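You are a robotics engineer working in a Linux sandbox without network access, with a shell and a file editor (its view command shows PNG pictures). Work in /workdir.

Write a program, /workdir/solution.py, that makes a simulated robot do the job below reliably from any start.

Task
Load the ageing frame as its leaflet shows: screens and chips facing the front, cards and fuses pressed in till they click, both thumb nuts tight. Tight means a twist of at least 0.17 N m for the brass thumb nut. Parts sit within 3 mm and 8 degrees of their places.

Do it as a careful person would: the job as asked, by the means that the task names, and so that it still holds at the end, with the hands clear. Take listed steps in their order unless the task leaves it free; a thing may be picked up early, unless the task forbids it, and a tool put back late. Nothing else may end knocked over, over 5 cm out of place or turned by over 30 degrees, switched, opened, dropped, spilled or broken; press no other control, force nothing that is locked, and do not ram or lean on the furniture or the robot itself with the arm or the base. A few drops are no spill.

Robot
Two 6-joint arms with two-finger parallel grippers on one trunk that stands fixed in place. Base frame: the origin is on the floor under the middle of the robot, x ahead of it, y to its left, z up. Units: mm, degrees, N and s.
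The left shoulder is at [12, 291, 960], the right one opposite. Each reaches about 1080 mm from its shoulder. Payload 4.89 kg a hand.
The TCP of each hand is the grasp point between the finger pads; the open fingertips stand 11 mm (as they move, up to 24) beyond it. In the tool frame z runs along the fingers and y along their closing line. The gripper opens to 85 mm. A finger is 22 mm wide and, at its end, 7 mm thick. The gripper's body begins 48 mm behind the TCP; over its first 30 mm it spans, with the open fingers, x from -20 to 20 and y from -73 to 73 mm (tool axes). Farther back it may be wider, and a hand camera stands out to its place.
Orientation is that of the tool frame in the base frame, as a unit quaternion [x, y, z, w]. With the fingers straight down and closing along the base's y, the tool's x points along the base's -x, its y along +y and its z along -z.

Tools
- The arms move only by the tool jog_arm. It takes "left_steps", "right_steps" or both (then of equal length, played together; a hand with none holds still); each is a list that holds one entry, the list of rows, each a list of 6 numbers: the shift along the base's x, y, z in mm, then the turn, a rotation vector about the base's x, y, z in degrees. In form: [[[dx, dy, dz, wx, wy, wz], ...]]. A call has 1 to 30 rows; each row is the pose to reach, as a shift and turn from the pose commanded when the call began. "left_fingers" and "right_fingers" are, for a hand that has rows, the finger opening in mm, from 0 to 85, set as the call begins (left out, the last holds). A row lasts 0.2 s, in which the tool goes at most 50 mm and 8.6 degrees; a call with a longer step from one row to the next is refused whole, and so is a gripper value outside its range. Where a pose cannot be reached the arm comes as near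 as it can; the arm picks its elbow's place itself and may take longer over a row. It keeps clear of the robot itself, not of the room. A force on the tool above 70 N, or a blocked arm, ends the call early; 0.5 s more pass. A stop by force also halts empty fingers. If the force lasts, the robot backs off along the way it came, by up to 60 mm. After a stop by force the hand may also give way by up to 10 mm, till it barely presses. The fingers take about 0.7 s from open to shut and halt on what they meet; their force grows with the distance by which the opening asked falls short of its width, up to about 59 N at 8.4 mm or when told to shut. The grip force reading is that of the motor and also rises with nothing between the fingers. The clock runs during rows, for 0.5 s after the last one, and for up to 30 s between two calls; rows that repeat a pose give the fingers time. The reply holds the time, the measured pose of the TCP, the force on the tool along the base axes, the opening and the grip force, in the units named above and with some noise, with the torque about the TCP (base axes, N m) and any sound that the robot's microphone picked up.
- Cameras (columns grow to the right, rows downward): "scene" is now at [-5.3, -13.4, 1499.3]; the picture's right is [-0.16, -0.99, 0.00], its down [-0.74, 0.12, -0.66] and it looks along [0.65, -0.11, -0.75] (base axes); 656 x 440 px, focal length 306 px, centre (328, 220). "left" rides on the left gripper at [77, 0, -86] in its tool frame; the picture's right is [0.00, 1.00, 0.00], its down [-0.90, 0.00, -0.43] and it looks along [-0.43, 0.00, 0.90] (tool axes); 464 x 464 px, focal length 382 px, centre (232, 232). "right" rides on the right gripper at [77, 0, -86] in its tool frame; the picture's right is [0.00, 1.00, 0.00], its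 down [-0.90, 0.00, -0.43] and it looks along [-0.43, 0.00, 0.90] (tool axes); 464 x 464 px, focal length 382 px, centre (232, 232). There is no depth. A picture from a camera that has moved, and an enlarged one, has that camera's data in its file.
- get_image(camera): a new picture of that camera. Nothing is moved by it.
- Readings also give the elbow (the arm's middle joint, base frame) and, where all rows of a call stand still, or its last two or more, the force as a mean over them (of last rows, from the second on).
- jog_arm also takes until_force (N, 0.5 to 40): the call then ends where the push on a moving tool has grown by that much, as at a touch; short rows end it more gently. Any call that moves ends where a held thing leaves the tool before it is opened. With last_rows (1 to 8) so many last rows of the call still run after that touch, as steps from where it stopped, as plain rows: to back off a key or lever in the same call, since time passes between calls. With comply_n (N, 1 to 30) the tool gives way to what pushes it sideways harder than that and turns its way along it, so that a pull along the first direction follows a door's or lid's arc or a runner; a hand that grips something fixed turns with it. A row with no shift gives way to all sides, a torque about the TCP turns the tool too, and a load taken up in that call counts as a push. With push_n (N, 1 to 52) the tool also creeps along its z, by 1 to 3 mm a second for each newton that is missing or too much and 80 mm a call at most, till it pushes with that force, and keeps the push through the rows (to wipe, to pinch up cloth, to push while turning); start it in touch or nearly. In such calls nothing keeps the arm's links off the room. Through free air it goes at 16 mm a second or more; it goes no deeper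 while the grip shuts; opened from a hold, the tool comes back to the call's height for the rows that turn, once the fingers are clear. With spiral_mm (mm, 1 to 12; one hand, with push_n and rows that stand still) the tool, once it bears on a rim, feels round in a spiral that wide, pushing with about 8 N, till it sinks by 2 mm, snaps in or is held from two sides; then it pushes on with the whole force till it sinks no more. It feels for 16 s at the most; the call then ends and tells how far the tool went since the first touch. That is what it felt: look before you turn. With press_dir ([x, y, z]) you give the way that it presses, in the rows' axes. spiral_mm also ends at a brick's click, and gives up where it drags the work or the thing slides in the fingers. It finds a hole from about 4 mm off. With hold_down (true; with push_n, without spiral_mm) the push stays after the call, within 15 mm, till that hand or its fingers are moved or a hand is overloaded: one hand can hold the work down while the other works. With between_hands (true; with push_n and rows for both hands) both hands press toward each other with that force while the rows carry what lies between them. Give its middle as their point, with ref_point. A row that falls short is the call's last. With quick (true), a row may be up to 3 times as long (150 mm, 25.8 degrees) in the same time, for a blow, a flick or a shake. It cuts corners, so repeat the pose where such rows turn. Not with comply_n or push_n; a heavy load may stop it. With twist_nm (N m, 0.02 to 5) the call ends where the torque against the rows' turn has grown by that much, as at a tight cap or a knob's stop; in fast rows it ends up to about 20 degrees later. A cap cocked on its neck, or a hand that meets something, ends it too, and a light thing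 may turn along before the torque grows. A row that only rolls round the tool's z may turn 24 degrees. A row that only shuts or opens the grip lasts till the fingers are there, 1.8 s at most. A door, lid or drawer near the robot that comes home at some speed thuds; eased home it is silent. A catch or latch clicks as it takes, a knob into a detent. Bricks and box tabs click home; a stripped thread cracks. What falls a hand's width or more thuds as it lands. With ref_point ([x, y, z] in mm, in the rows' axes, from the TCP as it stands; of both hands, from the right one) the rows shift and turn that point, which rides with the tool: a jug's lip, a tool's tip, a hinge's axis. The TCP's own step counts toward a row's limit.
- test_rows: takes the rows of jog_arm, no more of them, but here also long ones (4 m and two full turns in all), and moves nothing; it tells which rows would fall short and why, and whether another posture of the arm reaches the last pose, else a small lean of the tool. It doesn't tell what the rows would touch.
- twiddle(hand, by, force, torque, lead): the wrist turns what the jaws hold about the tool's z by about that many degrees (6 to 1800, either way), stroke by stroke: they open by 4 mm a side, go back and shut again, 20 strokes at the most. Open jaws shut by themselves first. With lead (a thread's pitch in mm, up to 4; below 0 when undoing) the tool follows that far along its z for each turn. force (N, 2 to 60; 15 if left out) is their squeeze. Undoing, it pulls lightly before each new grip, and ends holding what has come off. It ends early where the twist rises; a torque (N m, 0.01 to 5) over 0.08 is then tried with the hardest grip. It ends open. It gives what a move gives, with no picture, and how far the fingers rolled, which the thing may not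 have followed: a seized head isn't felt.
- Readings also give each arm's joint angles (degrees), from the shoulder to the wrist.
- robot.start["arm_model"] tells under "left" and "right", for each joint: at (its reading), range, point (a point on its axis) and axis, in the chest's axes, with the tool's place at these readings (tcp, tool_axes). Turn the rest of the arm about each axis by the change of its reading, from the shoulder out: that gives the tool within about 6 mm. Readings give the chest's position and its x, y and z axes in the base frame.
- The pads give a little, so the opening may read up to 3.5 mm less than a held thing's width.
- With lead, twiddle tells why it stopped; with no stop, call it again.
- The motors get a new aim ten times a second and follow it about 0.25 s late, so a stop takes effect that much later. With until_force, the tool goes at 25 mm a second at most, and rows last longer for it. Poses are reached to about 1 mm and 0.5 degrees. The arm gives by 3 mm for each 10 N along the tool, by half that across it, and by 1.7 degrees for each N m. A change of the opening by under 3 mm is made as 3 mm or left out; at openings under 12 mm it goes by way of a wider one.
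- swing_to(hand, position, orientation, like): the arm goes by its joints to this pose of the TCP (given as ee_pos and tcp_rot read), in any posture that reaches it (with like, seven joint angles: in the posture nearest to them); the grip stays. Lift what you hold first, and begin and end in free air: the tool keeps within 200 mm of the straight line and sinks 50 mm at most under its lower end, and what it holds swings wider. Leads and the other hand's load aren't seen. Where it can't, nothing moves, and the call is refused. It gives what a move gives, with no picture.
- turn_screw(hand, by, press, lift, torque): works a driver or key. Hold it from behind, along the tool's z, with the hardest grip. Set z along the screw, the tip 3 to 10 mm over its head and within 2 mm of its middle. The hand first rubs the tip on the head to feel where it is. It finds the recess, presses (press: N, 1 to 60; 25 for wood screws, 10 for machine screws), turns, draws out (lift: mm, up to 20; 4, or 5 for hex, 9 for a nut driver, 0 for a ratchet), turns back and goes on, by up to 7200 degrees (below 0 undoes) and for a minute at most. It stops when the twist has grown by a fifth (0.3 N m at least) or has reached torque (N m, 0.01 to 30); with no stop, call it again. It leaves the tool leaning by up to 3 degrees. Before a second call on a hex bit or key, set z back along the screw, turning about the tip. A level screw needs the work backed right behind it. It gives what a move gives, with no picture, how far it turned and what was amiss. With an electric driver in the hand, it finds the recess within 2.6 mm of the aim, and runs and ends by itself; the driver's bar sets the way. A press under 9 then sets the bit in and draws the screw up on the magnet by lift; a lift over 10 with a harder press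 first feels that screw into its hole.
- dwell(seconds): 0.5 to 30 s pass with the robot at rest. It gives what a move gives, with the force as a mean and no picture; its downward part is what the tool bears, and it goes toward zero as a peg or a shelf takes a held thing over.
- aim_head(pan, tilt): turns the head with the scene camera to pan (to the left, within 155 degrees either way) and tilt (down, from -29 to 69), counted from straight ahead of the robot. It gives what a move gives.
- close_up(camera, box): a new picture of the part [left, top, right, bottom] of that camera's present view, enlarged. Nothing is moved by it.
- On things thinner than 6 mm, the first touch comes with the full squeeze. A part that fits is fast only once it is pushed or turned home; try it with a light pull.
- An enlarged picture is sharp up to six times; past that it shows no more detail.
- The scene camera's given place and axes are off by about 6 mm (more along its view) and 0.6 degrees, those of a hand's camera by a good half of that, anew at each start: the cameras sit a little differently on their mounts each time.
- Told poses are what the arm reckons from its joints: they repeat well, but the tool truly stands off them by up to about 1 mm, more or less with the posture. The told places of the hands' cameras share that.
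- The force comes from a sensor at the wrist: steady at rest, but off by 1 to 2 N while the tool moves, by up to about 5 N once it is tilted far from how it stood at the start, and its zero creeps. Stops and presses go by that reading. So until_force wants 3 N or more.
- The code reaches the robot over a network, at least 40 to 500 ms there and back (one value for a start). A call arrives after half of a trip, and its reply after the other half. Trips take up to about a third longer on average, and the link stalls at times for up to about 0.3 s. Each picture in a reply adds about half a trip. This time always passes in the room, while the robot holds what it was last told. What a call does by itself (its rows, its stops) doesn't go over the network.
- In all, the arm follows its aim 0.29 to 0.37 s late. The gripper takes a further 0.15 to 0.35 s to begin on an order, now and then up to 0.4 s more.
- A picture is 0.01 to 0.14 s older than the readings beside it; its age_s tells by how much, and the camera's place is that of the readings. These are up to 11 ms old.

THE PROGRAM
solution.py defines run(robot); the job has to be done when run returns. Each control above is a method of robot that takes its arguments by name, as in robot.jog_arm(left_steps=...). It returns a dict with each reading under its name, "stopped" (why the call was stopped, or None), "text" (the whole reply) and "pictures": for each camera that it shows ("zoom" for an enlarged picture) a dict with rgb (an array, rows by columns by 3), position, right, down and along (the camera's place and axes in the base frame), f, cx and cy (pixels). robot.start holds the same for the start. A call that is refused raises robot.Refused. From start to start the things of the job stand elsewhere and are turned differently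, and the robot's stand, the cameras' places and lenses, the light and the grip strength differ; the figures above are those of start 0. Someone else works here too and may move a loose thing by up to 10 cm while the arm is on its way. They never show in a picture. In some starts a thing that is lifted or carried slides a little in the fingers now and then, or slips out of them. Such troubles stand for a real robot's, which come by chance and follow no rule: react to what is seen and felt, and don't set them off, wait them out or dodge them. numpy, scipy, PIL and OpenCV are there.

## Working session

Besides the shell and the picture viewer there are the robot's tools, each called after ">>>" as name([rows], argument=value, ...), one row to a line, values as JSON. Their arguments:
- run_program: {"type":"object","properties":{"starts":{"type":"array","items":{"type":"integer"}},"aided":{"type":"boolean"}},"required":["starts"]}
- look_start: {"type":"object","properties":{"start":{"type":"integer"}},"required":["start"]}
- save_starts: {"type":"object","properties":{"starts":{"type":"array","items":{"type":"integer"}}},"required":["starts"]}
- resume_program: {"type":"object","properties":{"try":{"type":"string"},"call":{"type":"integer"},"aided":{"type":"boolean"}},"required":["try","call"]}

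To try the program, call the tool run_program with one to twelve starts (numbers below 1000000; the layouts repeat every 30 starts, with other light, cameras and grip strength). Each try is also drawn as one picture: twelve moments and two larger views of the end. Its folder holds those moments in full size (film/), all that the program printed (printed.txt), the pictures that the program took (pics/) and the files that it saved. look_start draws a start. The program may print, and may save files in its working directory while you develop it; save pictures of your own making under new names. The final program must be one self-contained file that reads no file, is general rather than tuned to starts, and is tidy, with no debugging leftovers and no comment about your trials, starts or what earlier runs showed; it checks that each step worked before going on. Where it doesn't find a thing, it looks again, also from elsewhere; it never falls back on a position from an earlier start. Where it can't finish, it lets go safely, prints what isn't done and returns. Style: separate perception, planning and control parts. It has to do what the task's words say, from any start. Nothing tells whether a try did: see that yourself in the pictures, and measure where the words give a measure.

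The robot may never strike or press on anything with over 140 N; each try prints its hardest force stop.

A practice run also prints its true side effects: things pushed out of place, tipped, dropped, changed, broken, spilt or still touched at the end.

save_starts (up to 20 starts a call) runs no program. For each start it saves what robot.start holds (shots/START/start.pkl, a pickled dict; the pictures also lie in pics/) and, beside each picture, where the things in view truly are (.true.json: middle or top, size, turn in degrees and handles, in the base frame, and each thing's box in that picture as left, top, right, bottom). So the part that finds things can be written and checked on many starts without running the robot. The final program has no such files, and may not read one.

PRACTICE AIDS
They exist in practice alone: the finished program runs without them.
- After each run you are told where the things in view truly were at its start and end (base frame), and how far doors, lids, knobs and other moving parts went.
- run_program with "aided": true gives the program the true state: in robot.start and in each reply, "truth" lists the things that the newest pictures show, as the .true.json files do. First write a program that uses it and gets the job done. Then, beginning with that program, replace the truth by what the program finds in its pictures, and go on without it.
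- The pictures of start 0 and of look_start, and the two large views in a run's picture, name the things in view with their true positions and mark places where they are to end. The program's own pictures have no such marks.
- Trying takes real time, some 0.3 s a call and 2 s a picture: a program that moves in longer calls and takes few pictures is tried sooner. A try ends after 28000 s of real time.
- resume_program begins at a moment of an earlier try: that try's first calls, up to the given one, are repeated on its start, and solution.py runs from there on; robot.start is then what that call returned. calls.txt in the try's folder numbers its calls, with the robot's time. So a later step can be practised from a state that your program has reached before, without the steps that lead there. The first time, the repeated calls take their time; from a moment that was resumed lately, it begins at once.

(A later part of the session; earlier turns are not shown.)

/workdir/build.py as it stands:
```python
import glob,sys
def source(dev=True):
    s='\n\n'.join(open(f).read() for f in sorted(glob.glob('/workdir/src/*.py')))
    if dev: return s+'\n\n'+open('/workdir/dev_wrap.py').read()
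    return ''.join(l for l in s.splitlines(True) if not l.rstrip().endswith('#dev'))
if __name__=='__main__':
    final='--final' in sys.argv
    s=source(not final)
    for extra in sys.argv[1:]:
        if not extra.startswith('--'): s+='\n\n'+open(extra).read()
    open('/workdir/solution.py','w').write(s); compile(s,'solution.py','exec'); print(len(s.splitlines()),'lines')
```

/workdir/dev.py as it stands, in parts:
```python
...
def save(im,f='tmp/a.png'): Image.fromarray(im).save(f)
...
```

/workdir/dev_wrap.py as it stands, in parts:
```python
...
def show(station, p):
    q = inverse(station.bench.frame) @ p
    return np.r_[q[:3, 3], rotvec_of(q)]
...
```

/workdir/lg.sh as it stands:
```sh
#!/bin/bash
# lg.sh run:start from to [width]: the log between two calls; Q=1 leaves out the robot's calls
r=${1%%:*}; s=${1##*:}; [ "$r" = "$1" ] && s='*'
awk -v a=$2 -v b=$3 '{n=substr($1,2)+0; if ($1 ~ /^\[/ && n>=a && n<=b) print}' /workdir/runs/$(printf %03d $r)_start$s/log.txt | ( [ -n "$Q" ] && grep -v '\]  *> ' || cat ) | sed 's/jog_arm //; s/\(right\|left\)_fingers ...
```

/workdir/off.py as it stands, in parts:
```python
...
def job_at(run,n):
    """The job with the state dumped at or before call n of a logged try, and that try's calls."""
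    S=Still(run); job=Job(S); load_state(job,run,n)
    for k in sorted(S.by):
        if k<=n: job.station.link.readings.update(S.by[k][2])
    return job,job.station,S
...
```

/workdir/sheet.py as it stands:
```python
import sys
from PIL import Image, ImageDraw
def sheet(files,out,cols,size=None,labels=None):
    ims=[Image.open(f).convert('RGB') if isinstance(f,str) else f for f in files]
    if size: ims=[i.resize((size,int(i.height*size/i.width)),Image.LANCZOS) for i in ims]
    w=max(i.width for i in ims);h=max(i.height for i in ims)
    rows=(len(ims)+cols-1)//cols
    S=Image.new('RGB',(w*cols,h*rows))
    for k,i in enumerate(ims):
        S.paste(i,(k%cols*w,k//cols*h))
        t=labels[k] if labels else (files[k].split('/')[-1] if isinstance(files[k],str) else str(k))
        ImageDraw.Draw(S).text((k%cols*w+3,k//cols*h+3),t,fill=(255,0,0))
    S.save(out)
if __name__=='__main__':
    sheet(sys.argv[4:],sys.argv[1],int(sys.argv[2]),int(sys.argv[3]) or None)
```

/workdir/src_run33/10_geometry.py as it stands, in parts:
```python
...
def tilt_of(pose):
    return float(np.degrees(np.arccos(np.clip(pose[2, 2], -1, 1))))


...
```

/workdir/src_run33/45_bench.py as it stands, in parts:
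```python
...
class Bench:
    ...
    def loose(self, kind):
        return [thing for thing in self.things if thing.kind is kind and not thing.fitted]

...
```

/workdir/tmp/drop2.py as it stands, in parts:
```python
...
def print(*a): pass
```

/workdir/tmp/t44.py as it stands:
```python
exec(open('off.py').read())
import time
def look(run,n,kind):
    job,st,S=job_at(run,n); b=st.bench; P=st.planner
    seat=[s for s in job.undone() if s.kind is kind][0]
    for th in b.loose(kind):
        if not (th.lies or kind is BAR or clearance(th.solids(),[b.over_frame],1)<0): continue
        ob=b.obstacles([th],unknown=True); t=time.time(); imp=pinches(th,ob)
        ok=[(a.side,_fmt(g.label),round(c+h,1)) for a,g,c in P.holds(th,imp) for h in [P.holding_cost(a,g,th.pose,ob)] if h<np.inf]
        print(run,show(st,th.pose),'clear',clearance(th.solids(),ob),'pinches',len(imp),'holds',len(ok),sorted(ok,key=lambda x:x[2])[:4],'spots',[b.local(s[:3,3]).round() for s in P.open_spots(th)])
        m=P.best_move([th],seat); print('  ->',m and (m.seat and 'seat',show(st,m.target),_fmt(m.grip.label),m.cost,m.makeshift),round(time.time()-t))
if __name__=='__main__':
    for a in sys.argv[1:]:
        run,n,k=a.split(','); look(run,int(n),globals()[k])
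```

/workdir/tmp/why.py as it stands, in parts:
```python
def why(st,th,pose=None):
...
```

>>> run_program(starts=[121,122,123,124,125,126,127,128,129,130], aided=true)

```text
start 121: the program ran to its end; ended at 2342 s after 914 calls; force stops 0; side effects: none; picture: runs/033_start121/film.png
truly, at the start (base frame, mm): brown module cradle middle [606.0, 68.0, 766.0], turned -33.0 degrees; burn-in display middle [458.0, -85.0, 774.0], turned -45.0 degrees; brown module cradle middle [706.0, 232.0, 766.0], turned 130.0 degrees; burn-in display middle [482.0, -61.0, 774.0], turned -45.0 degrees; brown module cradle middle [649.0, 107.0, 766.0], turned -47.0 degrees; burn-in display middle [506.0, -37.0, 774.0], turned -45.0 degrees; brown module cradle middle [714.0, 103.0, 766.0], turned -47.0 degrees; burn-in display middle [530.0, -13.0, 774.0], turned -45.0 degrees; red clamp bar middle [811.0, -60.0, 744.0], turned -46.0 degrees; purple blade fuse middle [763.0, -390.0, 755.0], turned -45.0 degrees; green driver card middle [883.0, -288.0, 766.0], turned -45.0 degrees; purple blade fuse middle [815.0, -365.0, 745.0], turned -118.0 degrees; green driver card middle [907.0, -264.0, 766.0], turned -45.0 degrees; purple blade fuse middle [811.0, -342.0, 755.0], turned -45.0 degrees; green driver card middle [955.0, -216.0, 766.0], turned -45.0 degrees; purple blade fuse middle [835.0, -317.0, 755.0], turned -45.0 degrees
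truly, at the end (base frame, mm): brown module cradle middle [753.0, -212.0, 794.0], turned -45.0 degrees; burn-in display middle [754.0, -213.0, 804.0], turned -45.0 degrees; brown module cradle middle [623.0, -151.0, 794.0], turned -45.0 degrees; burn-in display middle [658.0, -116.0, 804.0], turned -45.0 degrees; brown module cradle middle [656.0, -116.0, 794.0], turned -45.0 degrees; burn-in display middle [719.0, -248.0, 804.0], turned -45.0 degrees; brown module cradle middle [720.0, -247.0, 794.0], turned -45.0 degrees; burn-in display middle [623.0, -151.0, 804.0], turned -45.0 degrees; red clamp bar middle [764.0, -105.0, 817.0], turned -45.0 degrees; purple blade fuse middle [776.0, -173.0, 779.0], turned -45.0 degrees; green driver card middle [742.0, -83.0, 790.0], turned -45.0 degrees; purple blade fuse middle [807.0, -205.0, 779.0], turned 135.0 degrees; green driver card middle [773.0, -114.0, 790.0], turned -45.0 degrees; purple blade fuse middle [714.0, -111.0, 779.0], turned -45.0 degrees; green driver card middle [804.0, -145.0, 790.0], turned -45.0 degrees; purple blade fuse middle [745.0, -142.0, 779.0], turned -45.0 degrees

start 122: the program ran to its end; ended at 2553 s after 869 calls; force stops 0; side effects: none; picture: runs/033_start122/film.png
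truly, at the start (base frame, mm): brown module cradle middle [591.0, 9.0, 766.0], turned -37.0 degrees; burn-in display middle [493.0, -120.0, 774.0], turned -45.0 degrees; brown module cradle middle [635.0, 43.0, 766.0], turned -45.0 degrees; burn-in display middle [518.0, -96.0, 774.0], turned -45.0 degrees; brown module cradle middle [713.0, 80.0, 766.0], turned 141.0 degrees; burn-in display middle [542.0, -72.0, 774.0], turned -45.0 degrees; brown module cradle middle [747.0, 198.0, 766.0], turned 179.0 degrees; burn-in display middle [566.0, -48.0, 774.0], turned -45.0 degrees; red clamp bar middle [860.0, -96.0, 744.0], turned -41.0 degrees; purple blade fuse middle [803.0, -448.0, 745.0], turned 166.0 degrees; green driver card middle [918.0, -323.0, 766.0], turned -45.0 degrees; purple blade fuse middle [822.0, -401.0, 755.0], turned -45.0 degrees; green driver card middle [943.0, -299.0, 766.0], turned -45.0 degrees; purple blade fuse middle [846.0, -377.0, 755.0], turned -45.0 degrees; green driver card middle [991.0, -251.0, 766.0], turned -45.0 degrees; purple blade fuse middle [870.0, -353.0, 755.0], turned -45.0 degrees
truly, at the end (base frame, mm): brown module cradle middle [754.0, -282.0, 794.0], turned -45.0 degrees; burn-in display middle [789.0, -247.0, 804.0], turned -45.0 degrees; brown module cradle middle [788.0, -248.0, 794.0], turned -45.0 degrees; burn-in display middle [693.0, -153.0, 804.0], turned -45.0 degrees; brown module cradle middle [692.0, -152.0, 794.0], turned -45.0 degrees; burn-in display middle [659.0, -186.0, 804.0], turned -45.0 degrees; brown module cradle middle [658.0, -186.0, 794.0], turned -45.0 degrees; burn-in display middle [754.0, -282.0, 804.0], turned -45.0 degrees; red clamp bar middle [801.0, -141.0, 817.0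], turned -45.0 degrees; purple blade fuse middle [842.0, -240.0, 780.0], turned 135.0 degrees; green driver card middle [777.0, -118.0, 790.0], turned -45.0 degrees; purple blade fuse middle [749.0, -146.0, 779.0], turned -45.0 degrees; green driver card middle [1009.0, -340.0, 743.0], turned 133.0 degrees; purple blade fuse middle [780.0, -178.0, 780.0], turned -45.0 degrees; green driver card middle [808.0, -149.0, 790.0], turned -45.0 degrees; purple blade fuse middle [811.0, -209.0, 779.0], turned -45.0 degrees

start 123: the program ran to its end; ended at 5233 s after 2184 calls; force stops 0; side effects: none; picture: runs/033_start123/film.png
truly, at the start (base frame, mm): brown module cradle middle [531.0, 3.0, 766.0], turned 134.0 degrees; burn-in display middle [423.0, -120.0, 774.0], turned -45.0 degrees; brown module cradle middle [576.0, 42.0, 766.0], turned 138.0 degrees; burn-in display middle [447.0, -96.0, 774.0], turned -45.0 degrees; brown module cradle middle [395.0, -37.0, 766.0], turned 36.0 degrees; burn-in display middle [471.0, -72.0, 774.0], turned -45.0 degrees; brown module cradle middle [610.0, 126.0, 766.0], turned -58.0 degrees; burn-in display middle [495.0, -48.0, 774.0], turned -45.0 degrees; red clamp bar middle [773.0, -39.0, 744.0], turned 139.0 degrees; purple blade fuse middle [728.0, -425.0, 755.0], turned -45.0 degrees; green driver card middle [848.0, -323.0, 766.0], turned -45.0 degrees; purple blade fuse middle [784.0, -460.0, 743.0], turned 64.0 degrees; green driver card middle [872.0, -299.0, 766.0], turned -45.0 degrees; purple blade fuse middle [781.0, -402.0, 745.0], turned 169.0 degrees; green driver card middle [920.0, -251.0, 766.0], turned -45.0 degrees; purple blade fuse middle [800.0, -353.0, 755.0],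 turned -45.0 degrees
truly, at the end (base frame, mm): brown module cradle middle [621.0, -152.0, 794.0], turned -45.0 degrees; burn-in display middle [442.0, -96.0, 774.0], turned -45.0 degrees; brown module cradle middle [684.0, -282.0, 794.0], turned -45.0 degrees; burn-in display middle [448.0, -94.0, 774.0], turned -45.0 degrees; brown module cradle middle [587.0, -186.0, 794.0], turned -45.0 degrees; burn-in display middle [718.0, -248.0, 804.0], turned -45.0 degrees; brown module cradle middle [718.0, -248.0, 794.0], turned -45.0 degrees; burn-in display middle [621.0, -152.0, 804.0], turned -45.0 degrees; red clamp bar middle [729.0, -140.0, 817.0], turned 135.0 degrees; purple blade fuse middle [678.0, -147.0, 779.0], turned -45.0 degrees; green driver card middle [737.0, -149.0, 790.0], turned -45.0 degrees; purple blade fuse middle [741.0, -209.0, 779.0], turned 135.0 degrees; green driver card middle [706.0, -118.0, 790.0], turned -45.0 degrees; purple blade fuse middle [772.0, -240.0, 779.0], turned 135.0 degrees; green driver card middle [769.0, -180.0, 790.0], turned -45.0 degrees; purple blade fuse middle [709.0, -178.0, 779.0], turned -45.0 degrees

start 124: the program ran to its end; ended at 2671 s after 1216 calls; force stops 0; side effects: ag nut0 on the floor; picture: runs/033_start124/film.png
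truly, at the start (base frame, mm): brown module cradle middle [370.0, 8.0, 766.0], turned -133.0 degrees; burn-in display middle [352.0, -120.0, 774.0], turned -45.0 degrees; brown module cradle middle [509.0, 42.0, 766.0], turned -29.0 degrees; burn-in display middle [376.0, -96.0, 774.0], turned -45.0 degrees; brown module cradle middle [632.0, -46.0, 766.0], turned -47.0 degrees; burn-in display middle [400.0, -72.0, 774.0], turned -45.0 degrees; brown module cradle middle [562.0, 156.0, 766.0], turned -2.0 degrees; burn-in display middle [424.0, -48.0, 774.0], turned -45.0 degrees; red clamp bar middle [739.0, -75.0, 744.0], turned -45.0 degrees; purple blade fuse middle [634.0, -437.0, 744.0], turned 125.0 degrees; green driver card middle [777.0, -323.0, 766.0], turned -45.0 degrees; purple blade fuse middle [681.0, -401.0, 755.0], turned -45.0 degrees; green driver card middle [801.0, -299.0, 766.0], turned -45.0 degrees; purple blade fuse middle [705.0, -377.0, 755.0], turned -45.0 degrees; green driver card middle [849.0, -251.0, 766.0], turned -45.0 degrees; purple blade fuse middle [729.0, -353.0, 755.0], turned -45.0 degrees
truly, at the end (base frame, mm): brown module cradle middle [613.0, -282.0, 794.0], turned -45.0 degrees; burn-in display middle [647.0, -248.0, 804.0], turned -45.0 degrees; brown module cradle middle [551.0, -152.0, 794.0], turned -45.0 degrees; burn-in display middle [517.0, -186.0, 804.0], turned -45.0 degrees; brown module cradle middle [517.0, -186.0, 794.0], turned -45.0 degrees; burn-in display middle [551.0, -152.0, 804.0], turned -45.0 degrees; brown module cradle middle [647.0, -248.0, 794.0], turned -45.0 degrees; burn-in display middle [614.0, -282.0, 804.0], turned -45.0 degrees; red clamp bar middle [659.0, -141.0, 817.0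], turned -45.0 degrees; purple blade fuse middle [670.0, -209.0, 779.0], turned 135.0 degrees; green driver card middle [636.0, -118.0, 790.0], turned -45.0 degrees; purple blade fuse middle [608.0, -147.0, 779.0], turned -45.0 degrees; green driver card middle [667.0, -149.0, 790.0], turned -45.0 degrees; purple blade fuse middle [701.0, -240.0, 779.0], turned -45.0 degrees; green driver card middle [729.0, -212.0, 790.0], turned -45.0 degrees; purple blade fuse middle [639.0, -178.0, 779.0], turned -45.0 degrees

start 125: the program ran to its end; ended at 2629 s after 999 calls; force stops 1, the hardest at 70 N; side effects: none; picture: runs/033_start125/film.png
truly, at the start (base frame, mm): brown module cradle middle [464.0, -59.0, 766.0], turned -40.0 degrees; burn-in display middle [352.0, -191.0, 774.0], turned -45.0 degrees; brown module cradle middle [512.0, -41.0, 766.0], turned -46.0 degrees; burn-in display middle [376.0, -167.0, 774.0], turned -45.0 degrees; brown module cradle middle [532.0, 20.0, 766.0], turned -39.0 degrees; burn-in display middle [400.0, -143.0, 774.0], turned -45.0 degrees; brown module cradle middle [589.0, 131.0, 766.0], turned -142.0 degrees; burn-in display middle [424.0, -119.0, 774.0], turned -45.0 degrees; red clamp bar middle [752.0, -144.0, 744.0], turned -39.0 degrees; purple blade fuse middle [657.0, -496.0, 755.0], turned -45.0 degrees; green driver card middle [777.0, -394.0, 766.0], turned -45.0 degrees; purple blade fuse middle [681.0, -561.0, 743.0], turned -166.0 degrees; green driver card middle [801.0, -370.0, 766.0], turned -45.0 degrees; purple blade fuse middle [705.0, -448.0, 755.0], turned -45.0 degrees; green driver card middle [849.0, -322.0, 766.0], turned -45.0 degrees; purple blade fuse middle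 [729.0, -424.0, 755.0], turned -45.0 degrees
truly, at the end (base frame, mm): brown module cradle middle [647.0, -319.0, 794.0], turned -45.0 degrees; burn-in display middle [552.0, -222.0, 804.0], turned -45.0 degrees; brown module cradle middle [612.0, -353.0, 794.0], turned -45.0 degrees; burn-in display middle [648.0, -319.0, 804.0], turned -45.0 degrees; brown module cradle middle [550.0, -223.0, 794.0], turned -45.0 degrees; burn-in display middle [613.0, -353.0, 804.0], turned -45.0 degrees; brown module cradle middle [516.0, -257.0, 794.0], turned -45.0 degrees; burn-in display middle [516.0, -258.0, 804.0], turned -45.0 degrees; red clamp bar middle [658.0, -211.0, 817.0], turned -45.0 degrees; purple blade fuse middle [608.0, -217.0, 779.0], turned -45.0 degrees; green driver card middle [667.0, -220.0, 790.0], turned -45.0 degrees; purple blade fuse middle [670.0, -280.0, 779.0], turned 135.0 degrees; green driver card middle [636.0, -189.0, 790.0], turned -45.0 degrees; purple blade fuse middle [701.0, -311.0, 779.0], turned -45.0 degrees; green driver card middle [729.0, -282.0, 790.0], turned -45.0 degrees; purple blade fuse middle [639.0, -248.0, 779.0], turned -45.0 degrees

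start 126: the program ran to its end; ended at 2250 s after 849 calls; force stops 0; side effects: none; picture: runs/033_start126/film.png
truly, at the start (base frame, mm): brown module cradle middle [518.0, 24.0, 766.0], turned -45.0 degrees; burn-in display middle [387.0, -85.0, 774.0], turned -45.0 degrees; brown module cradle middle [520.0, 86.0, 766.0], turned -49.0 degrees; burn-in display middle [411.0, -61.0, 774.0], turned -45.0 degrees; brown module cradle middle [570.0, 113.0, 766.0], turned -51.0 degrees; burn-in display middle [435.0, -37.0, 774.0], turned -45.0 degrees; brown module cradle middle [645.0, 258.0, 766.0], turned -146.0 degrees; burn-in display middle [460.0, -13.0, 774.0], turned -45.0 degrees; red clamp bar middle [736.0, -41.0, 744.0], turned -42.0 degrees; green driver card middle [812.0, -288.0, 766.0], turned -45.0 degrees; purple blade fuse middle [716.0, -366.0, 755.0], turned -45.0 degrees; green driver card middle [836.0, -264.0, 766.0], turned -45.0 degrees; purple blade fuse middle [740.0, -342.0, 755.0], turned -45.0 degrees; green driver card middle [884.0, -216.0, 766.0], turned -45.0 degrees; purple blade fuse middle [764.0, -318.0, 755.0], turned -45.0 degrees; green driver card middle [909.0, -192.0, 766.0], turned -45.0 degrees
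truly, at the end (base frame, mm): brown module cradle middle [586.0, -116.0, 794.0], turned -45.0 degrees; burn-in display middle [684.0, -213.0, 804.0], turned -45.0 degrees; brown module cradle middle [683.0, -213.0, 794.0], turned -45.0 degrees; burn-in display middle [650.0, -247.0, 804.0], turned -45.0 degrees; brown module cradle middle [649.0, -247.0, 794.0], turned -45.0 degrees; burn-in display middle [587.0, -117.0, 804.0], turned -45.0 degrees; brown module cradle middle [552.0, -151.0, 794.0], turned -46.0 degrees; burn-in display middle [597.0, -155.0, 795.0], turned -48.0 degrees; red clamp bar middle [694.0, -105.0, 817.0], turned -45.0 degrees; purple blade fuse middle [736.0, -205.0, 779.0], turned 135.0 degrees; green driver card middle [702.0, -114.0, 790.0], turned -45.0 degrees; purple blade fuse middle [674.0, -142.0, 779.0], turned 135.0 degrees; green driver card middle [733.0, -145.0, 790.0], turned -45.0 degrees; purple blade fuse middle [643.0, -111.0, 779.0], turned -45.0 degrees; green driver card middle [671.0, -83.0, 790.0], turned -45.0 degrees; purple blade fuse middle [705.0, -174.0, 779.0], turned -45.0 degrees

start 127: the program ran to its end; ended at 3364 s after 1172 calls; force stops 0; side effects: none; picture: runs/033_start127/film.png
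truly, at the start (base frame, mm): brown module cradle middle [490.0, 26.0, 766.0], turned -44.0 degrees; burn-in display middle [387.0, -85.0, 774.0], turned -45.0 degrees; brown module cradle middle [513.0, 70.0, 766.0], turned -44.0 degrees; burn-in display middle [411.0, -61.0, 774.0], turned -45.0 degrees; brown module cradle middle [557.0, 116.0, 766.0], turned -60.0 degrees; burn-in display middle [435.0, -37.0, 774.0], turned -45.0 degrees; brown module cradle middle [621.0, 196.0, 766.0], turned 19.0 degrees; burn-in display middle [460.0, -13.0, 774.0], turned -45.0 degrees; red clamp bar middle [758.0, -19.0, 744.0], turned -41.0 degrees; purple blade fuse middle [738.0, -421.0, 743.0], turned 74.0 degrees; green driver card middle [812.0, -288.0, 766.0], turned -45.0 degrees; purple blade fuse middle [617.0, -379.0, 743.0], turned 92.0 degrees; green driver card middle [836.0, -264.0, 766.0], turned -45.0 degrees; purple blade fuse middle [740.0, -342.0, 755.0], turned -45.0 degrees; green driver card middle [884.0, -216.0, 766.0], turned -45.0 degrees; purple blade fuse middle [764.0, -318.0, 755.0], turned -45.0 degrees
truly, at the end (base frame, mm): brown module cradle middle [552.0, -151.0, 794.0], turned -45.0 degrees; burn-in display middle [575.0, -123.0, 790.0], turned -56.0 degrees; brown module cradle middle [587.0, -116.0, 794.0], turned -45.0 degrees; burn-in display middle [552.0, -152.0, 804.0], turned -45.0 degrees; brown module cradle middle [648.0, -246.0, 794.0], turned -45.0 degrees; burn-in display middle [682.0, -214.0, 804.0], turned -45.0 degrees; brown module cradle middle [682.0, -213.0, 794.0], turned -45.0 degrees; burn-in display middle [649.0, -247.0, 804.0], turned -45.0 degrees; red clamp bar middle [694.0, -105.0, 817.0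], turned -45.0 degrees; purple blade fuse middle [674.0, -143.0, 779.0], turned 135.0 degrees; green driver card middle [702.0, -114.0, 790.0], turned -45.0 degrees; purple blade fuse middle [705.0, -174.0, 779.0], turned 135.0 degrees; green driver card middle [733.0, -145.0, 790.0], turned -45.0 degrees; purple blade fuse middle [736.0, -205.0, 779.0], turned -45.0 degrees; green driver card middle [764.0, -176.0, 790.0], turned -45.0 degrees; purple blade fuse middle [643.0, -111.0, 780.0], turned -45.0 degrees

start 128: the program ran to its end; ended at 2270 s after 874 calls; force stops 0; side effects: none; picture: runs/033_start128/film.png
truly, at the start (base frame, mm): brown module cradle middle [572.0, 109.0, 766.0], turned -36.0 degrees; burn-in display middle [458.0, -14.0, 774.0], turned -45.0 degrees; brown module cradle middle [592.0, 165.0, 766.0], turned -51.0 degrees; burn-in display middle [482.0, 10.0, 774.0], turned -45.0 degrees; brown module cradle middle [643.0, 199.0, 766.0], turned -50.0 degrees; burn-in display middle [506.0, 34.0, 774.0], turned -45.0 degrees; brown module cradle middle [732.0, 299.0, 766.0], turned 102.0 degrees; burn-in display middle [530.0, 58.0, 774.0], turned -45.0 degrees; red clamp bar middle [810.0, 15.0, 744.0], turned -42.0 degrees; purple blade fuse middle [763.0, -319.0, 755.0], turned -45.0 degrees; green driver card middle [883.0, -217.0, 766.0], turned -45.0 degrees; purple blade fuse middle [851.0, -337.0, 743.0], turned 168.0 degrees; green driver card middle [907.0, -193.0, 766.0], turned -45.0 degrees; purple blade fuse middle [811.0, -271.0, 755.0], turned -45.0 degrees; green driver card middle [955.0, -145.0, 766.0], turned -45.0 degrees; purple blade fuse middle [835.0, -247.0, 755.0], turned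 -45.0 degrees
truly, at the end (base frame, mm): brown module cradle middle [719.0, -176.0, 794.0], turned -45.0 degrees; burn-in display middle [754.0, -142.0, 804.0], turned -45.0 degrees; brown module cradle middle [657.0, -46.0, 794.0], turned -45.0 degrees; burn-in display middle [658.0, -46.0, 804.0], turned -45.0 degrees; brown module cradle middle [753.0, -142.0, 794.0], turned -45.0 degrees; burn-in display middle [623.0, -80.0, 804.0], turned -45.0 degrees; brown module cradle middle [623.0, -80.0, 794.0], turned -45.0 degrees; burn-in display middle [719.0, -176.0, 804.0], turned -45.0 degrees; red clamp bar middle [766.0, -35.0, 817.0], turned -45.0 degrees; purple blade fuse middle [714.0, -41.0, 779.0], turned -45.0 degrees; green driver card middle [742.0, -12.0, 790.0], turned -45.0 degrees; purple blade fuse middle [776.0, -103.0, 779.0], turned 135.0 degrees; green driver card middle [773.0, -43.0, 790.0], turned -45.0 degrees; purple blade fuse middle [807.0, -134.0, 779.0], turned -45.0 degrees; green driver card middle [804.0, -74.0, 790.0], turned -46.0 degrees; purple blade fuse middle [744.0, -71.0, 779.0], turned -45.0 degrees

start 129: the program ran to its end; ended at 2641 s after 1014 calls; force stops 0; side effects: none; picture: runs/033_start129/film.png
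truly, at the start (base frame, mm): brown module cradle middle [618.0, -27.0, 766.0], turned -27.0 degrees; burn-in display middle [493.0, -120.0, 774.0], turned -45.0 degrees; brown module cradle middle [644.0, 48.0, 766.0], turned -45.0 degrees; burn-in display middle [518.0, -96.0, 774.0], turned -45.0 degrees; brown module cradle middle [662.0, 90.0, 766.0], turned 135.0 degrees; burn-in display middle [542.0, -72.0, 774.0], turned -45.0 degrees; brown module cradle middle [773.0, 74.0, 766.0], turned -42.0 degrees; burn-in display middle [566.0, -48.0, 774.0], turned -45.0 degrees; red clamp bar middle [837.0, -54.0, 744.0], turned -42.0 degrees; purple blade fuse middle [798.0, -425.0, 755.0], turned -45.0 degrees; green driver card middle [918.0, -323.0, 766.0], turned -45.0 degrees; purple blade fuse middle [822.0, -401.0, 755.0], turned -45.0 degrees; green driver card middle [942.0, -299.0, 766.0], turned -45.0 degrees; purple blade fuse middle [846.0, -377.0, 755.0], turned -45.0 degrees; green driver card middle [991.0, -251.0, 766.0], turned -45.0 degrees; purple blade fuse middle [870.0, -353.0, 755.0], turned -45.0 degrees
truly, at the end (base frame, mm): brown module cradle middle [658.0, -186.0, 794.0], turned -45.0 degrees; burn-in display middle [789.0, -248.0, 804.0], turned -45.0 degrees; brown module cradle middle [693.0, -152.0, 794.0], turned -45.0 degrees; burn-in display middle [693.0, -152.0, 804.0], turned -45.0 degrees; brown module cradle middle [754.0, -282.0, 794.0], turned -45.0 degrees; burn-in display middle [754.0, -283.0, 804.0], turned -45.0 degrees; brown module cradle middle [788.0, -248.0, 794.0], turned -45.0 degrees; burn-in display middle [659.0, -186.0, 804.0], turned -45.0 degrees; red clamp bar middle [800.0, -140.0, 817.0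], turned -45.0 degrees; purple blade fuse middle [749.0, -147.0, 779.0], turned -45.0 degrees; green driver card middle [777.0, -118.0, 790.0], turned -45.0 degrees; purple blade fuse middle [780.0, -178.0, 779.0], turned -45.0 degrees; green driver card middle [808.0, -149.0, 790.0], turned -45.0 degrees; purple blade fuse middle [811.0, -209.0, 779.0], turned -45.0 degrees; green driver card middle [839.0, -180.0, 790.0], turned -45.0 degrees; purple blade fuse middle [842.0, -240.0, 779.0], turned -45.0 degrees

start 130: the program ran to its end; ended at 2780 s after 1102 calls; force stops 0; side effects: none; picture: runs/033_start130/film.png
truly, at the start (base frame, mm): brown module cradle middle [506.0, 92.0, 766.0], turned -145.0 degrees; burn-in display middle [458.0, -85.0, 774.0], turned -45.0 degrees; brown module cradle middle [770.0, -33.0, 766.0], turned -37.0 degrees; burn-in display middle [482.0, -61.0, 774.0], turned -45.0 degrees; brown module cradle middle [647.0, 94.0, 766.0], turned -41.0 degrees; burn-in display middle [506.0, -37.0, 774.0], turned -45.0 degrees; brown module cradle middle [673.0, 151.0, 766.0], turned -36.0 degrees; burn-in display middle [530.0, -13.0, 774.0], turned -45.0 degrees; red clamp bar middle [841.0, -29.0, 744.0], turned -42.0 degrees; purple blade fuse middle [729.0, -367.0, 743.0], turned 53.0 degrees; green driver card middle [883.0, -288.0, 766.0], turned -45.0 degrees; purple blade fuse middle [762.0, -368.0, 746.0], turned -138.0 degrees; green driver card middle [907.0, -264.0, 766.0], turned -45.0 degrees; purple blade fuse middle [811.0, -342.0, 755.0], turned -45.0 degrees; purple blade fuse middle [835.0, -317.0, 755.0], turned -45.0 degrees; green driver card middle [979.0, -192.0, 766.0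], turned -45.0 degrees
truly, at the end (base frame, mm): brown module cradle middle [657.0, -116.0, 794.0], turned -45.0 degrees; burn-in display middle [623.0, -151.0, 804.0], turned -45.0 degrees; brown module cradle middle [623.0, -150.0, 794.0], turned -45.0 degrees; burn-in display middle [754.0, -213.0, 804.0], turned -45.0 degrees; brown module cradle middle [719.0, -247.0, 794.0], turned -45.0 degrees; burn-in display middle [657.0, -117.0, 804.0], turned -45.0 degrees; brown module cradle middle [753.0, -213.0, 794.0], turned -45.0 degrees; burn-in display middle [720.0, -247.0, 804.0], turned -45.0 degrees; red clamp bar middle [765.0, -106.0, 817.0], turned -45.0 degrees; purple blade fuse middle [745.0, -142.0, 779.0], turned 135.0 degrees; green driver card middle [804.0, -145.0, 790.0], turned -45.0 degrees; purple blade fuse middle [807.0, -204.0, 779.0], turned 135.0 degrees; green driver card middle [773.0, -114.0, 790.0], turned -45.0 degrees; purple blade fuse middle [714.0, -111.0, 779.0], turned 135.0 degrees; green driver card middle [742.0, -83.0, 790.0], turned -45.0 degrees; purple blade fuse middle [776.0, -173.0, 779.0], turned 135.0 degrees
```

```bash
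cd /workdir; for d in runs/033_*; do echo "$d drops $(grep -c ' DROP ' $d/log.txt) $(grep -h 'FAILED\|UNDONE' $d/log.txt | cut -c1-150 | tr '\n' ';')"; done; grep -n "force on the tool\|blocked" runs/033_start125/log.txt | grep -v touch | cut -c1-260 | head -5
```

```text
runs/033_start121 drops 7 [914 2342s] UNDONE ();
runs/033_start122 drops 6 [226 780s] FAILED driver card 4 no part for driver card 4 was found within reach;[869 2553s] UNDONE (driver card 4);
runs/033_start123 drops 10 [1747 4395s] FAILED display 3 display 3 couldn't be fitted;[2182 5225s] FAILED display 4 display 4 couldn't be fitted;[2184 5232s] UNDONE (display 3, display 4);
runs/033_start124 drops 8 [1216 2670s] UNDONE ();
runs/033_start125 drops 8 [999 2629s] UNDONE ();
runs/033_start126 drops 6 [847 2217s] FAILED display 4 no part for display 4 was found within reach;[849 2250s] UNDONE (display 4);
runs/033_start127 drops 10 [1094 3115s] FAILED display 2 no part for display 2 was found within reach;[1172 3364s] UNDONE (display 2);
runs/033_start128 drops 7 [874 2270s] UNDONE ();
runs/033_start129 drops 8 [1014 2641s] UNDONE ();
runs/033_start130 drops 10 [1102 2780s] UNDONE ();
1373:[871 2207s]   > jog_arm r 1 {right_fingers:0.00} [ 393.8 -161.2  780.3] F [-4.3  0.3 19.4] M [0.28 0.28 0.01] w 8.40 g 7.00 stops so far: 1, the hardest at 70 N | stopped in row 1 (right hand): the force on the tool passed its limit at 70 N (the readings 
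```

```bash
cd /workdir && F='DROP\|MOVE\|MISHAP\|study\|FAILED\|DONE\|gone\|found\|trace'; Q=1 ./lg.sh 33:122 140 226 150 | grep "$F" | tail -16; echo; Q=1 ./lg.sh 33:126 760 850 150 | grep "$F" | tail -14; echo;  Q=1 ./lg.sh 33:127 980 1094 150 | grep "$F" | tail -22
```

```text
[152 486s] study green driver card 2 [-82.56 -44.68 0.14 -65.96 65.34 -71.29] 0.96 380 (([ 0.9 -0.9 -0.4], 84, 85, (765, 777)))
[152 486s] MOVE driver card 2 (rest, [213. 53.34 -23.95 0. 0. 0. ]) right ((0, 2.90, 39), 90, -33, 3.50, touch, ) 17.17 from [-82.56 -44.68 1.06 -65.9
[173 568s] MOVE driver card 2 seat right ((0, 0, 39), 0, 0, 4.50, , ) 0.31 from [213.42 53.3 -23.73 0.08 -0.44 -0.04]
[195 647s] DONE driver card 2 5
[195 647s] MOVE driver card 3 seat right ((0, 0, 39), 180, 28, 4.50, , ) 14.78 from [214.38 155.75 -23.96 2.37 0.03 0.19]
[217 728s] DONE driver card 3 1
[222 765s] found green driver card [242.9 31.62 14.9 ] -45.05 0.10 score 0.73 0.04
[222 765s] trace green driver card [278.64 59.73 -16. ]
[226 780s] study green driver card 2 [ 290.35 92.56 -28.11 -2.21 -119.88 131.83] 0.98 313 (([ 0.5 -0.8 0.8], 84, 85, (737, 749)))
[226 780s] FAILED driver card 4 no part for driver card 4 was found within reach
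[226 780s] MOVE fuse 1 seat right ((0, 0, 14), 0, 0, 4, , ) 0.23 from [ 200.41 -105.55 -23.3 0. 0. 0.69]

[785 1975s] MOVE display 3 (rest, [-239.55 -137.95 -23.88 0. 0. 0. ]) right ((0, -0.75, 46), 90, 52, 3, touch, ) 23.65 from [-240.31 -74.61 -13.06 89.
[786 2009s] MISHAP display 3 there is no way to it
[786 2009s] MOVE display 3 (rest, [-239.55 -137.95 -23.88 0. 0. 0. ]) right ((0, -0.75, 46), 90, 39, 3, touch, ) 25.14 from [-240.31 -74.61 -13.06 89.
[812 2101s] study display 2 [-240.14 -137.51 -23.64 1.61 0.34 0.06] 0.89 70 (([-0. -1. -0.1], 89, 2, (744, 804)))
[812 2101s] MOVE display 3 seat right ((2, 0, 38), 0, 0, 5.50, , ) 0.45 from [-240.14 -137.51 -23.64 1.61 0.34 0.06]
[833 2153s] DONE display 3 5
[838 2172s] found display [-53.34 -21.98 30. ] -45.26 0.06 score 0.70 0.38
[838 2172s] found display [-53.44 -14.86 30. ] -44.93 0 score 0.65 0
[838 2172s] trace display [-41.78 -9.49 12. ]
[842 2183s] study display 2 [-42.83 -53.74 -0.1 -28.04 1.29 -2.12] 0.73 275 (([ 0.1 -0.9 0.5], 118, 28, (768, 822)))
[844 2196s] study display 3 [-42.86 -53.69 -0.09 -27.86 0.99 -2.36] 0.77 387 (([ 0.2 -0.8 0.4], 118, 28, (768, 822)))
[847 2217s] study display 4 [-42.87 -53.69 -0.09 -27.86 0.96 -2.37] 0.77 387 (([ 0.2 -0.8 0.4], 118, 28, (768, 822)))
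[847 2217s] FAILED display 4 no part for display 4 was found within reach
[849 2250s] UNDONE (display 4)

[993 2777s] MISHAP display 1 it slipped out of the fingers
[998 2781s] found display [-95.32 -3.52 30. ] -45.05 0.21 score 0.61 0
[998 2781s] found display [-98.76 -10.43 30. ] -45.27 0.07 score 0.58 0.13
[998 2781s] trace display [-85.12 2.21 12. ]
[1002 2793s] study display 2 [-83.37 -52.15 0.06 -44.14 4.47 -9.46] 0.93 288 (([-1.1 -0.2 0.1], 134, 44, (768, 812)))
[1002 2793s] MOVE display 1 seat right ((2, 0, 38), 0, 0, 5.50, , ) 0.48 from [-239.22 -103.11 -23.93 1.92 0.01 -0.02]
[1044 2903s] MISHAP display 1 it didn't go in
[1044 2903s] MOVE display 1 seat right ((2, 0, 38), 0, 0, 5.50, , ) 0.53 from [-239.32 -68.66 -23.89 2.48 -0. 0.07]
[1068 2977s] DONE display 1 3
[1072 3015s] study display 2 [-239.27 -107.75 -10.02 0.01 0.19 0.09] 0.78 105 (([ -1.2 5.3 -14.3], 94, 0, (744, 804)))
[1074 3026s] study display 3 [-239.22 -107.76 -10. 0.01 0.15 0.07] 0.78 105 (([ -1.2 5.3 -14.3], 94, 0, (744, 804)))
[1077 3045s] study display 4 [-239.57 -105.18 -23.54 -4.05 -0.09 -0.23] 0.86 192 (([-0.8 0.7 -0.7], 94, 4, (744, 804)))
[1082 3080s] found display [-95.32 -3.52 30. ] -45.05 0.22 score 0.61 0
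[1082 3080s] found display [-98.76 -10.43 30. ] -45.21 0.08 score 0.58 0.17
[1082 3080s] found display [-265.87 -102.93 30.22] -44.99 0.78 score 0.83 0.78
[1082 3080s] found display [-266.12 -38.17 30.16] -44.79 0.53 score 0.85 0.87
[1086 3092s] study display 2 [-239.67 -35.3 -24.37 1.34 -0.01 0.15] 0.89 70 (([-0.1 -0.7 0.1], 90, 1, (744, 804)))
[1090 3101s] study display 2 [-240.13 -104.21 -25.99 -4.16 0.22 0.17] 0.94 71 (([-0.4 -0.5 1.7], 94, 4, (744, 804)))
[1090 3101s] trace display [-85.12 2.21 12. ]
[1094 3115s] study display 2 [-83.34 -52.22 0.03 -44.15 4.39 -9.54] 0.89 286 (([-1.1 -0.1 0.1], 134, 44, (768, 812)))
[1094 3115s] FAILED display 2 no part for display 2 was found within reach
[1094 3115s] MOVE display 3 seat right ((2, 0, 38), 0, 0, 5.50, , ) 0.43 from [-239.67 -35.3 -23.82 1.34 -0.01 0.15]
```

```bash
cd /workdir && F='DROP\|MOVE\|MISHAP\|FAILED\|DONE\|gone'; Q=1 ./lg.sh 33:123 900 1500 190 | grep "$F" | grep -A32 "DONE display 2" | sed 's/MOVE display//'; ./lg.sh 33:125 866 873 200
```

```text
[1054 2975s] DONE display 2 1
[1054 2975s]  3 (rest, [-239.08 -70.44 -23.73 0. 0. -0. ]) right (pinch, 2.30, 7.30, 3.32) 10.13 from [-239.42 -103.11 -23.91 2.1 -0.01 -0.02]
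[1060 3008s] MISHAP display 3 it doesn't lie as it was last seen
[1060 3008s]  3 (rest, [-239.13 -36.29 -23.69 0. 0. 180. ]) right ((0, 0.75, 46), -90, 33, 3, touch, ) 16.24 from [-231.58 -130.72 -23.58 -30.56 -0.31 3.44]
[1070 3054s] MISHAP display 3 it slipped out of the fingers
[1157 3212s]  3 seat right ((2, 0, 38), 0, 0, 5.50, , ) 2.82 from [-241.46 -130.53 -22.89 -30.22 -0.27 3.38]
[1165 3232s] MISHAP display 3 the fingers didn't get hold of it
[1247 3358s]  3 seat right ((2, 0, 38), 0, 10, 5.50, , ) 4.53 from [-241.54 -128.14 -23.21 -27.28 -0.52 2.77]
[1257 3382s] MISHAP display 3 the fingers didn't get hold of it
[1261 3391s]  3 seat right ((2, 0, 38), 0, -10, 5.50, , ) 6.27 from [-242.38 -125.52 -22.26 -24.61 0.32 2.57]
[1271 3412s] MISHAP display 3 the fingers didn't get hold of it
[1277 3430s]  3 seat right ((2, 0, 38), 0, 20, 5.50, , ) 7.35 from [-242.31 -122.9 -21.67 -21.47 -0.16 1.65]
[1287 3460s] MISHAP display 3 the fingers didn't get hold of it
[1367 3566s]  3 seat right ((2, 0, 38), 180, 0, 5.50, , ) 8.74 from [-243.05 -114.55 -21.5 -13.12 0.64 0.82]
[1377 3595s] MISHAP display 3 the fingers didn't get hold of it
[1383 3617s]  3 seat right ((2, 0, 38), 0, 28, 5.50, , ) 10.10 from [-242.82 -112.93 -21.72 -11.13 0.34 0.69]
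[1393 3653s] MISHAP display 3 the fingers didn't get hold of it
[1399 3671s]  3 seat right ((2, 0, 38), 0, 0, 5.50, , ) 11.22 from [-242.88 -113.12 -21.57 -11.11 0.62 0.51]
[1410 3709s] MISHAP display 3 the fingers didn't get hold of it
[1490 3814s]  3 seat right ((2, 0, 38), 180, 10, 5.50, , ) 12.60 from [-242.69 -112.1 -21.83 -10.38 0.21 0.32]
[866 2196s] inspect display 3 [-197.75 -85.15 -12.62 68.97 -69.37 -68.97] moved [-0.71 -0.58 0.56 -0.56 -0.61 0.02] 0.81 454
[866 2196s] together [-0.12 -0.01 -0.51 -0.23 -0.55 -0.02] 0.83 1220
[867 2200s] > r 7 {f:55.50} [ 393.4 -162.1 805.7] F [-0.1 -0.2 -0.9] M [ 0.11 -0.01 0.01] w 55.90 g 0 
[868 2201s] > r 3 {} [ 393.3 -162.2 805.9] F [ 0.3 -0.5 -0.5] M [0.13 0.04 0.02] w 55.90 g 0.20 
[868 2201s] settle [ 0.19 0.06 -0.45 -0.05 -0.17 0.02]
[869 2203s] > r 7 {until_force:4} [ 393.3 -162.2 780.7] F [ 0. 0. -0.1] M [0.07 0. 0.02] w 55.90 g 0 
[870 2206s] > r 8 {until_force:4} [ 393.5 -162.2 773.4] F [-0.1 -0.6 0.7] M [0.12 0.06 0.04] w 55.90 g 0 
[871 2207s] > r 1 {f:0} [ 393.8 -161.2 780.3] F [-4.3 0.3 19.4] M [0.28 0.28 0.01] w 8.40 g 7 stops so far: 1, the hardest at 70 N | stopped in row 1 (right hand): the force on the tool passed its lim
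[871 2207s] take -2.05 8.40 [ 0.85 -0.34 4.85] [ 0.56 -0.16 0.13]
[872 2209s] > r 4 {push_n:2, } [ 394.4 -161.8 780. ] F [-0.5 -0.3 0.8] M [ 0.15 -0.06 0.01] w 0 g 28.60 stops so far: 1, the hardest at 70 N
[873 2210s] > r 1 {f:55.50} [ 394.4 -161.8 779.9] F [ 0.4 0.1 -0.8] M [0.06 0.06 0.01] w 55.90 g 0.10 stops so far: 1, the hardest at 70 N
```

```bash
cd /workdir && cat pic.py | head -20; python3 pic.py 33:126 3 400 841 842 844 847 && cp tmp/a.png tmp/b.png && python3 pic.py 33:127 3 400 1001 1002 1093 1094 && python3 -c "
from PIL import Image
a,b=Image.open('tmp/b.png'),Image.open('tmp/a.png'); print(a.size,b.size)
c=Image.new('RGB',(max(a.width,b.width),a.height+b.height)); c.paste(a,(0,0)); c.paste(b,(0,a.height)); c.save('tmp/c.png')"
```

```text
import sys,replay
from sheet import sheet
# pic.py run cols size call call ... : contact sheet of the pictures of these calls -> tmp/a.png
R={n:r for n,name,kw,r in replay.replies(sys.argv[1])}
ns=[int(a) for a in sys.argv[4:]]
fs=[(n,p['file']) for n in ns for p in R[n]['pictures'].values()]
sheet([f for n,f in fs],'tmp/a.png',int(sys.argv[2]),int(sys.argv[3]) or None,[str(n) for n,f in fs])
(1200, 400) (1200, 400)
```

View /workdir/tmp/c.png

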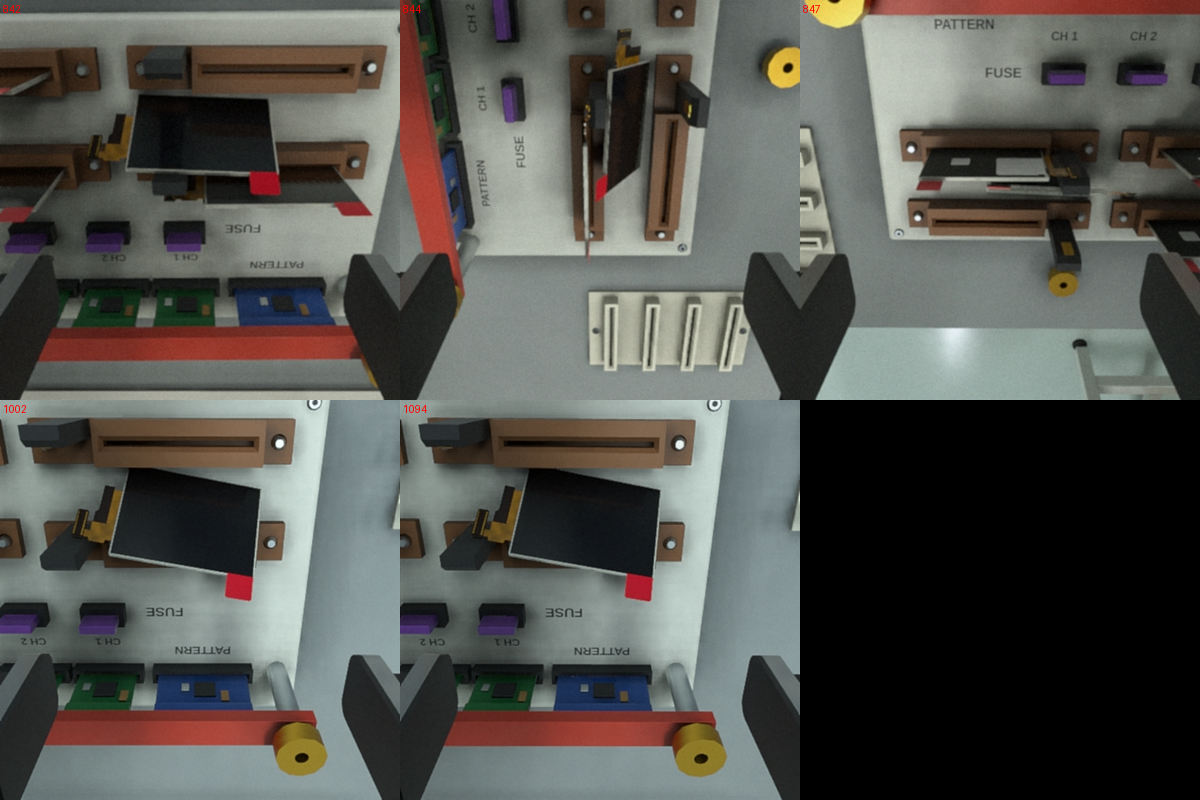

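```bash
cd /workdir && python3 build.py >/dev/null; cat off.py | head -40 | cut -c1-220; cat tmp/why.py | cut -c1-220; timeout 500 python3 tmp/t44.py 33:126,847,DISPLAY 33:127,1002,DISPLAY 33:122,226,DRIVER_CARD 2>&1 | cut -c1-330
```

```text
"""exec(open('off.py').read()): the program's names plus replay helpers."""
import sys; sys.path.insert(0,'/workdir')
import build,replay,dev
exec(build.source()); DEV['echo']=True
Logged=lambda r,*a:r
VIEWS={}
_look=Camera.look
def _spy(self,*a,**k):
    v=_look(self,*a,**k); VIEWS[self.link.robot.dev.get('n')]=v; DEV['n']=self.link.robot.dev.get('n'); return v
Camera.look=_spy
class Still:
    """A robot that stands at one call of a logged try."""
    def __init__(s,run): s.R=replay.replies(run); s.by={n:(name,kw,r) for n,name,kw,r in s.R}; s.start=replay.full(s.R[0][3]); s.dev={}
def view_at(still,job,n,cam,parts=1):
    for k in sorted(still.by):
        if k<=n: job.link.readings.update(still.by[k][2])
    ps=[replay.picture(list(still.by[k][2]['pictures'].values())[0]) for k in range(n-parts+1,n+1)]
    return View(stitched(ps) if parts>1 else ps[0],cam.mount,[s for a in job.arms for s in a.solids()])
def station_of(run):
    """The station after its set-up in a logged try, and that try's calls."""
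    e=DEV['echo']; DEV['echo']=False
    job=Job(replay.Replay(run)); job.station.set_up(); job.station.survey(); DEV['echo']=e
    return job.station, Still(run)
def seen(st,S,n,cam='right',parts=1):
    return view_at(S,st,n,st.scene if cam=='scene' else [c for c in st.cameras.values() if c.name==cam][0],parts)
def at(st,six): return st.bench.frame@nudge(np.array(six,float))
def dry(st,verbose=True):
    """Plans the whole job on the bench as known, as if every move worked."""
    import time,copy
    out=[]
    for seat in leaflet_steps():
        for _ in range(5):
            t=time.time(); m=st.planner.plan(seat); t=time.time()-t
            if m is None: print('  NONE',seat.name,[st.bench.local(x.middle).round() for x in st.bench.loose(seat.kind)]); break
            if verbose or not m.seat or m.cost>6: print(' ',seat.name,'seat' if m.seat else ('rest',show(st,m.target).round()),m.arm.side,_fmt(m.grip.label),round(m.cost,1),'from',st.bench.local(m.thing.middle).round(),f
            m.thing.pose=m.target
            if m.seat: m.thing.fitted=True; break
def job_at(run,n):
    """The job with the state dumped at or before call n of a logged try, and that try's calls."""
    S=Still(run); job=Job(S); load_state(job,run,n)
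def why(st,th,pose=None):
    import collections
    b=st.bench; obstacles=b.obstacles([th],unknown=True); out=collections.defaultdict(list); pose=th.pose if pose is None else pose
    for arm,grip,_ in st.planner.holds(th):
        if arm is not st.arms[0]: continue
        tool=pose@grip.pose; lean=180-tilt_of(tool)
        if lean>62 or abs(tool[2,1])>.6: continue
        c=st.planner.holding_cost(arm,grip,pose,obstacles)
        if c<np.inf: out['ok'].append((grip.label,round(lean),round(c,1))); continue
        hand=hand_solids(grip.opening); S=carried(tool,finger_solids(grip.width)+hand)+[s for h in (3,15,35) for s in carried(over(tool,h),hand)]
        gaps=[clearance(S,[o],3) for o in obstacles]; j=int(np.argmin(gaps))
        if gaps[j]<.5: out[str(b.local(obstacles[j].mean(0)).round())].append((grip.label,round(lean),round(gaps[j],1)))
        else: out['ik'].append((grip.label,round(lean)))
    for k,v in out.items():
        v=sorted(v,key=lambda e:-e[-1]); print('   ',k,len(v),_fmt(v[:3]))
33:126 [-43.14 -53.67   0.75 -28.15   0.97  -2.41] clear -0.9003731396066845 pinches 0 holds 0 [] spots [array([  90., -145.,  -28.]), array([ -90., -145.,  -28.]), array([-210.,   70.,  -28.])]
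  -> None 9
33:127 [-83.37 -52.15   1.12 -44.14   4.47  -9.46] clear -1.383332064349764 pinches 0 holds 0 [] spots [array([ -30., -145.,  -28.]), array([ -90., -145.,  -28.]), array([-210.,   70.,  -28.])]
  -> None 26
33:122 [ 290.35   92.56  -27.27   -2.21 -119.88  131.83] clear -0.21802453268429645 pinches 24 holds 0 [] spots [array([ 60., -45.,   0.]), array([-60., -45.,   0.]), array([  0., -45.,   0.])]
  -> None 70
```

```bash
cd /workdir && cat > tmp/t48.py <<'E'
exec(open('off.py').read()); exec(open('tmp/why.py').read())
for a in sys.argv[1:]:
    run,n,k=a.split(','); kind=globals()[k]
    job,st,S=job_at(run,int(n)); b=st.bench; P=st.planner
    for th in b.loose(kind):
        if tilt_of(th.pose)<15: continue
        print(run,show(st,th.pose)); why(st,th)
E
timeout 500 python3 tmp/t48.py 33:126,847,DISPLAY 33:127,1002,DISPLAY 33:122,226,DRIVER_CARD 2>&1 | cut -c1-300
```

```text
33:126 [-43.14 -53.67   0.75 -28.15   0.97  -2.41]
    [-34. -21.  34.] 2 ((((2, 0, 38), 0, 0, 5.50, , ), 28, -10.00), (((2, 0, 38), 180, 0, 5.50, , ), 28, -10.00))
    [-28. -27.  28.] 6 ((((2, 0, 38), 0, 10, 5.50, , ), 30, -10.30), (((2, 0, 38), 180, -10, 5.50, , ), 30, -10.30), (((2, 0, 38), 0, 20, 5.50, , ), 34, -12.60))
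    [-76. -21.  30.] 6 ((((2, 0, 38), 0, -10, 5.50, , ), 30, -10.40), (((2, 0, 38), 180, 10, 5.50, , ), 30, -10.40), (((2, 0, 38), 0, -28, 5.50, , ), 39, -12.30))
33:127 [-83.37 -52.15   1.12 -44.14   4.47  -9.46]
    [-28. -27.  28.] 12 ((((0.00, 0.75, 46.00), 90, -75, 3, touch, ), 31, -0.30), (((0.00, 0.75, 46.00), -90, 75, 3, touch, ), 31, -0.30), (((0.00, 0.75, 46.00), 90, -60, 3, touch, ), 16, -0.40))
33:122 [ 290.35   92.56  -27.27   -2.21 -119.88  131.83]
    [620.   9.  59.] 43 ((((0.00, 0.50, 22.00), 90, -105, 3.50, touch, sideways), 16, -1.50), (((0.00, 0.50, 22.00), -90, 105, 3.50, touch, sideways), 16, -1.50), (((0.00, 2.90, 39.00), 90, -90, 3.50, touch, ), 5, -3.40))
    [ -0.   0. -48.] 25 ((((0.00, 0.50, 22.00), 90, -45, 3.50, touch, sideways), 45, -0.50), (((0.00, 0.50, 22.00), 90, -52, 3.50, touch, sideways), 38, -0.50), (((0.00, 0.50, 22.00), 90, -60, 3.50, touch, sideways), 30, -0.50))
    [590. 315. 122.] 18 ((((0.00, 2.90, 39.00), 90, -105, 3.50, touch, ), 20, -13.30), (((0.00, 2.90, 39.00), -90, 105, 3.50, touch, ), 20, -13.30), (((0, 0, 39), 90, -105, 3.50, , ), 20, -22.10))
    [  0.   0. -14.] 2 ((((0.00, 0.50, 22.00), -90, 45, 3.50, touch, sideways), 45, -7.80), (((0, 0, 22), -90, 45, 3.50, , sideways), 45, -18.50))
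    [133.  63.  21.] 1 ((((0.00, 0.50, 22.00), -90, 52, 3.50, touch, sideways), 38, -3.30))
    [710.  90.  59.] 2 ((((0, 0, 22), 90, -150, 3.50, , sideways), 60, -69.80), (((0, 0, 22), -90, 150, 3.50, , sideways), 60, -69.80))
    [133.  63.  30.] 1 ((((0, 0, 22), 90, -30, 3.50, , sideways), 60, -24.20))
```

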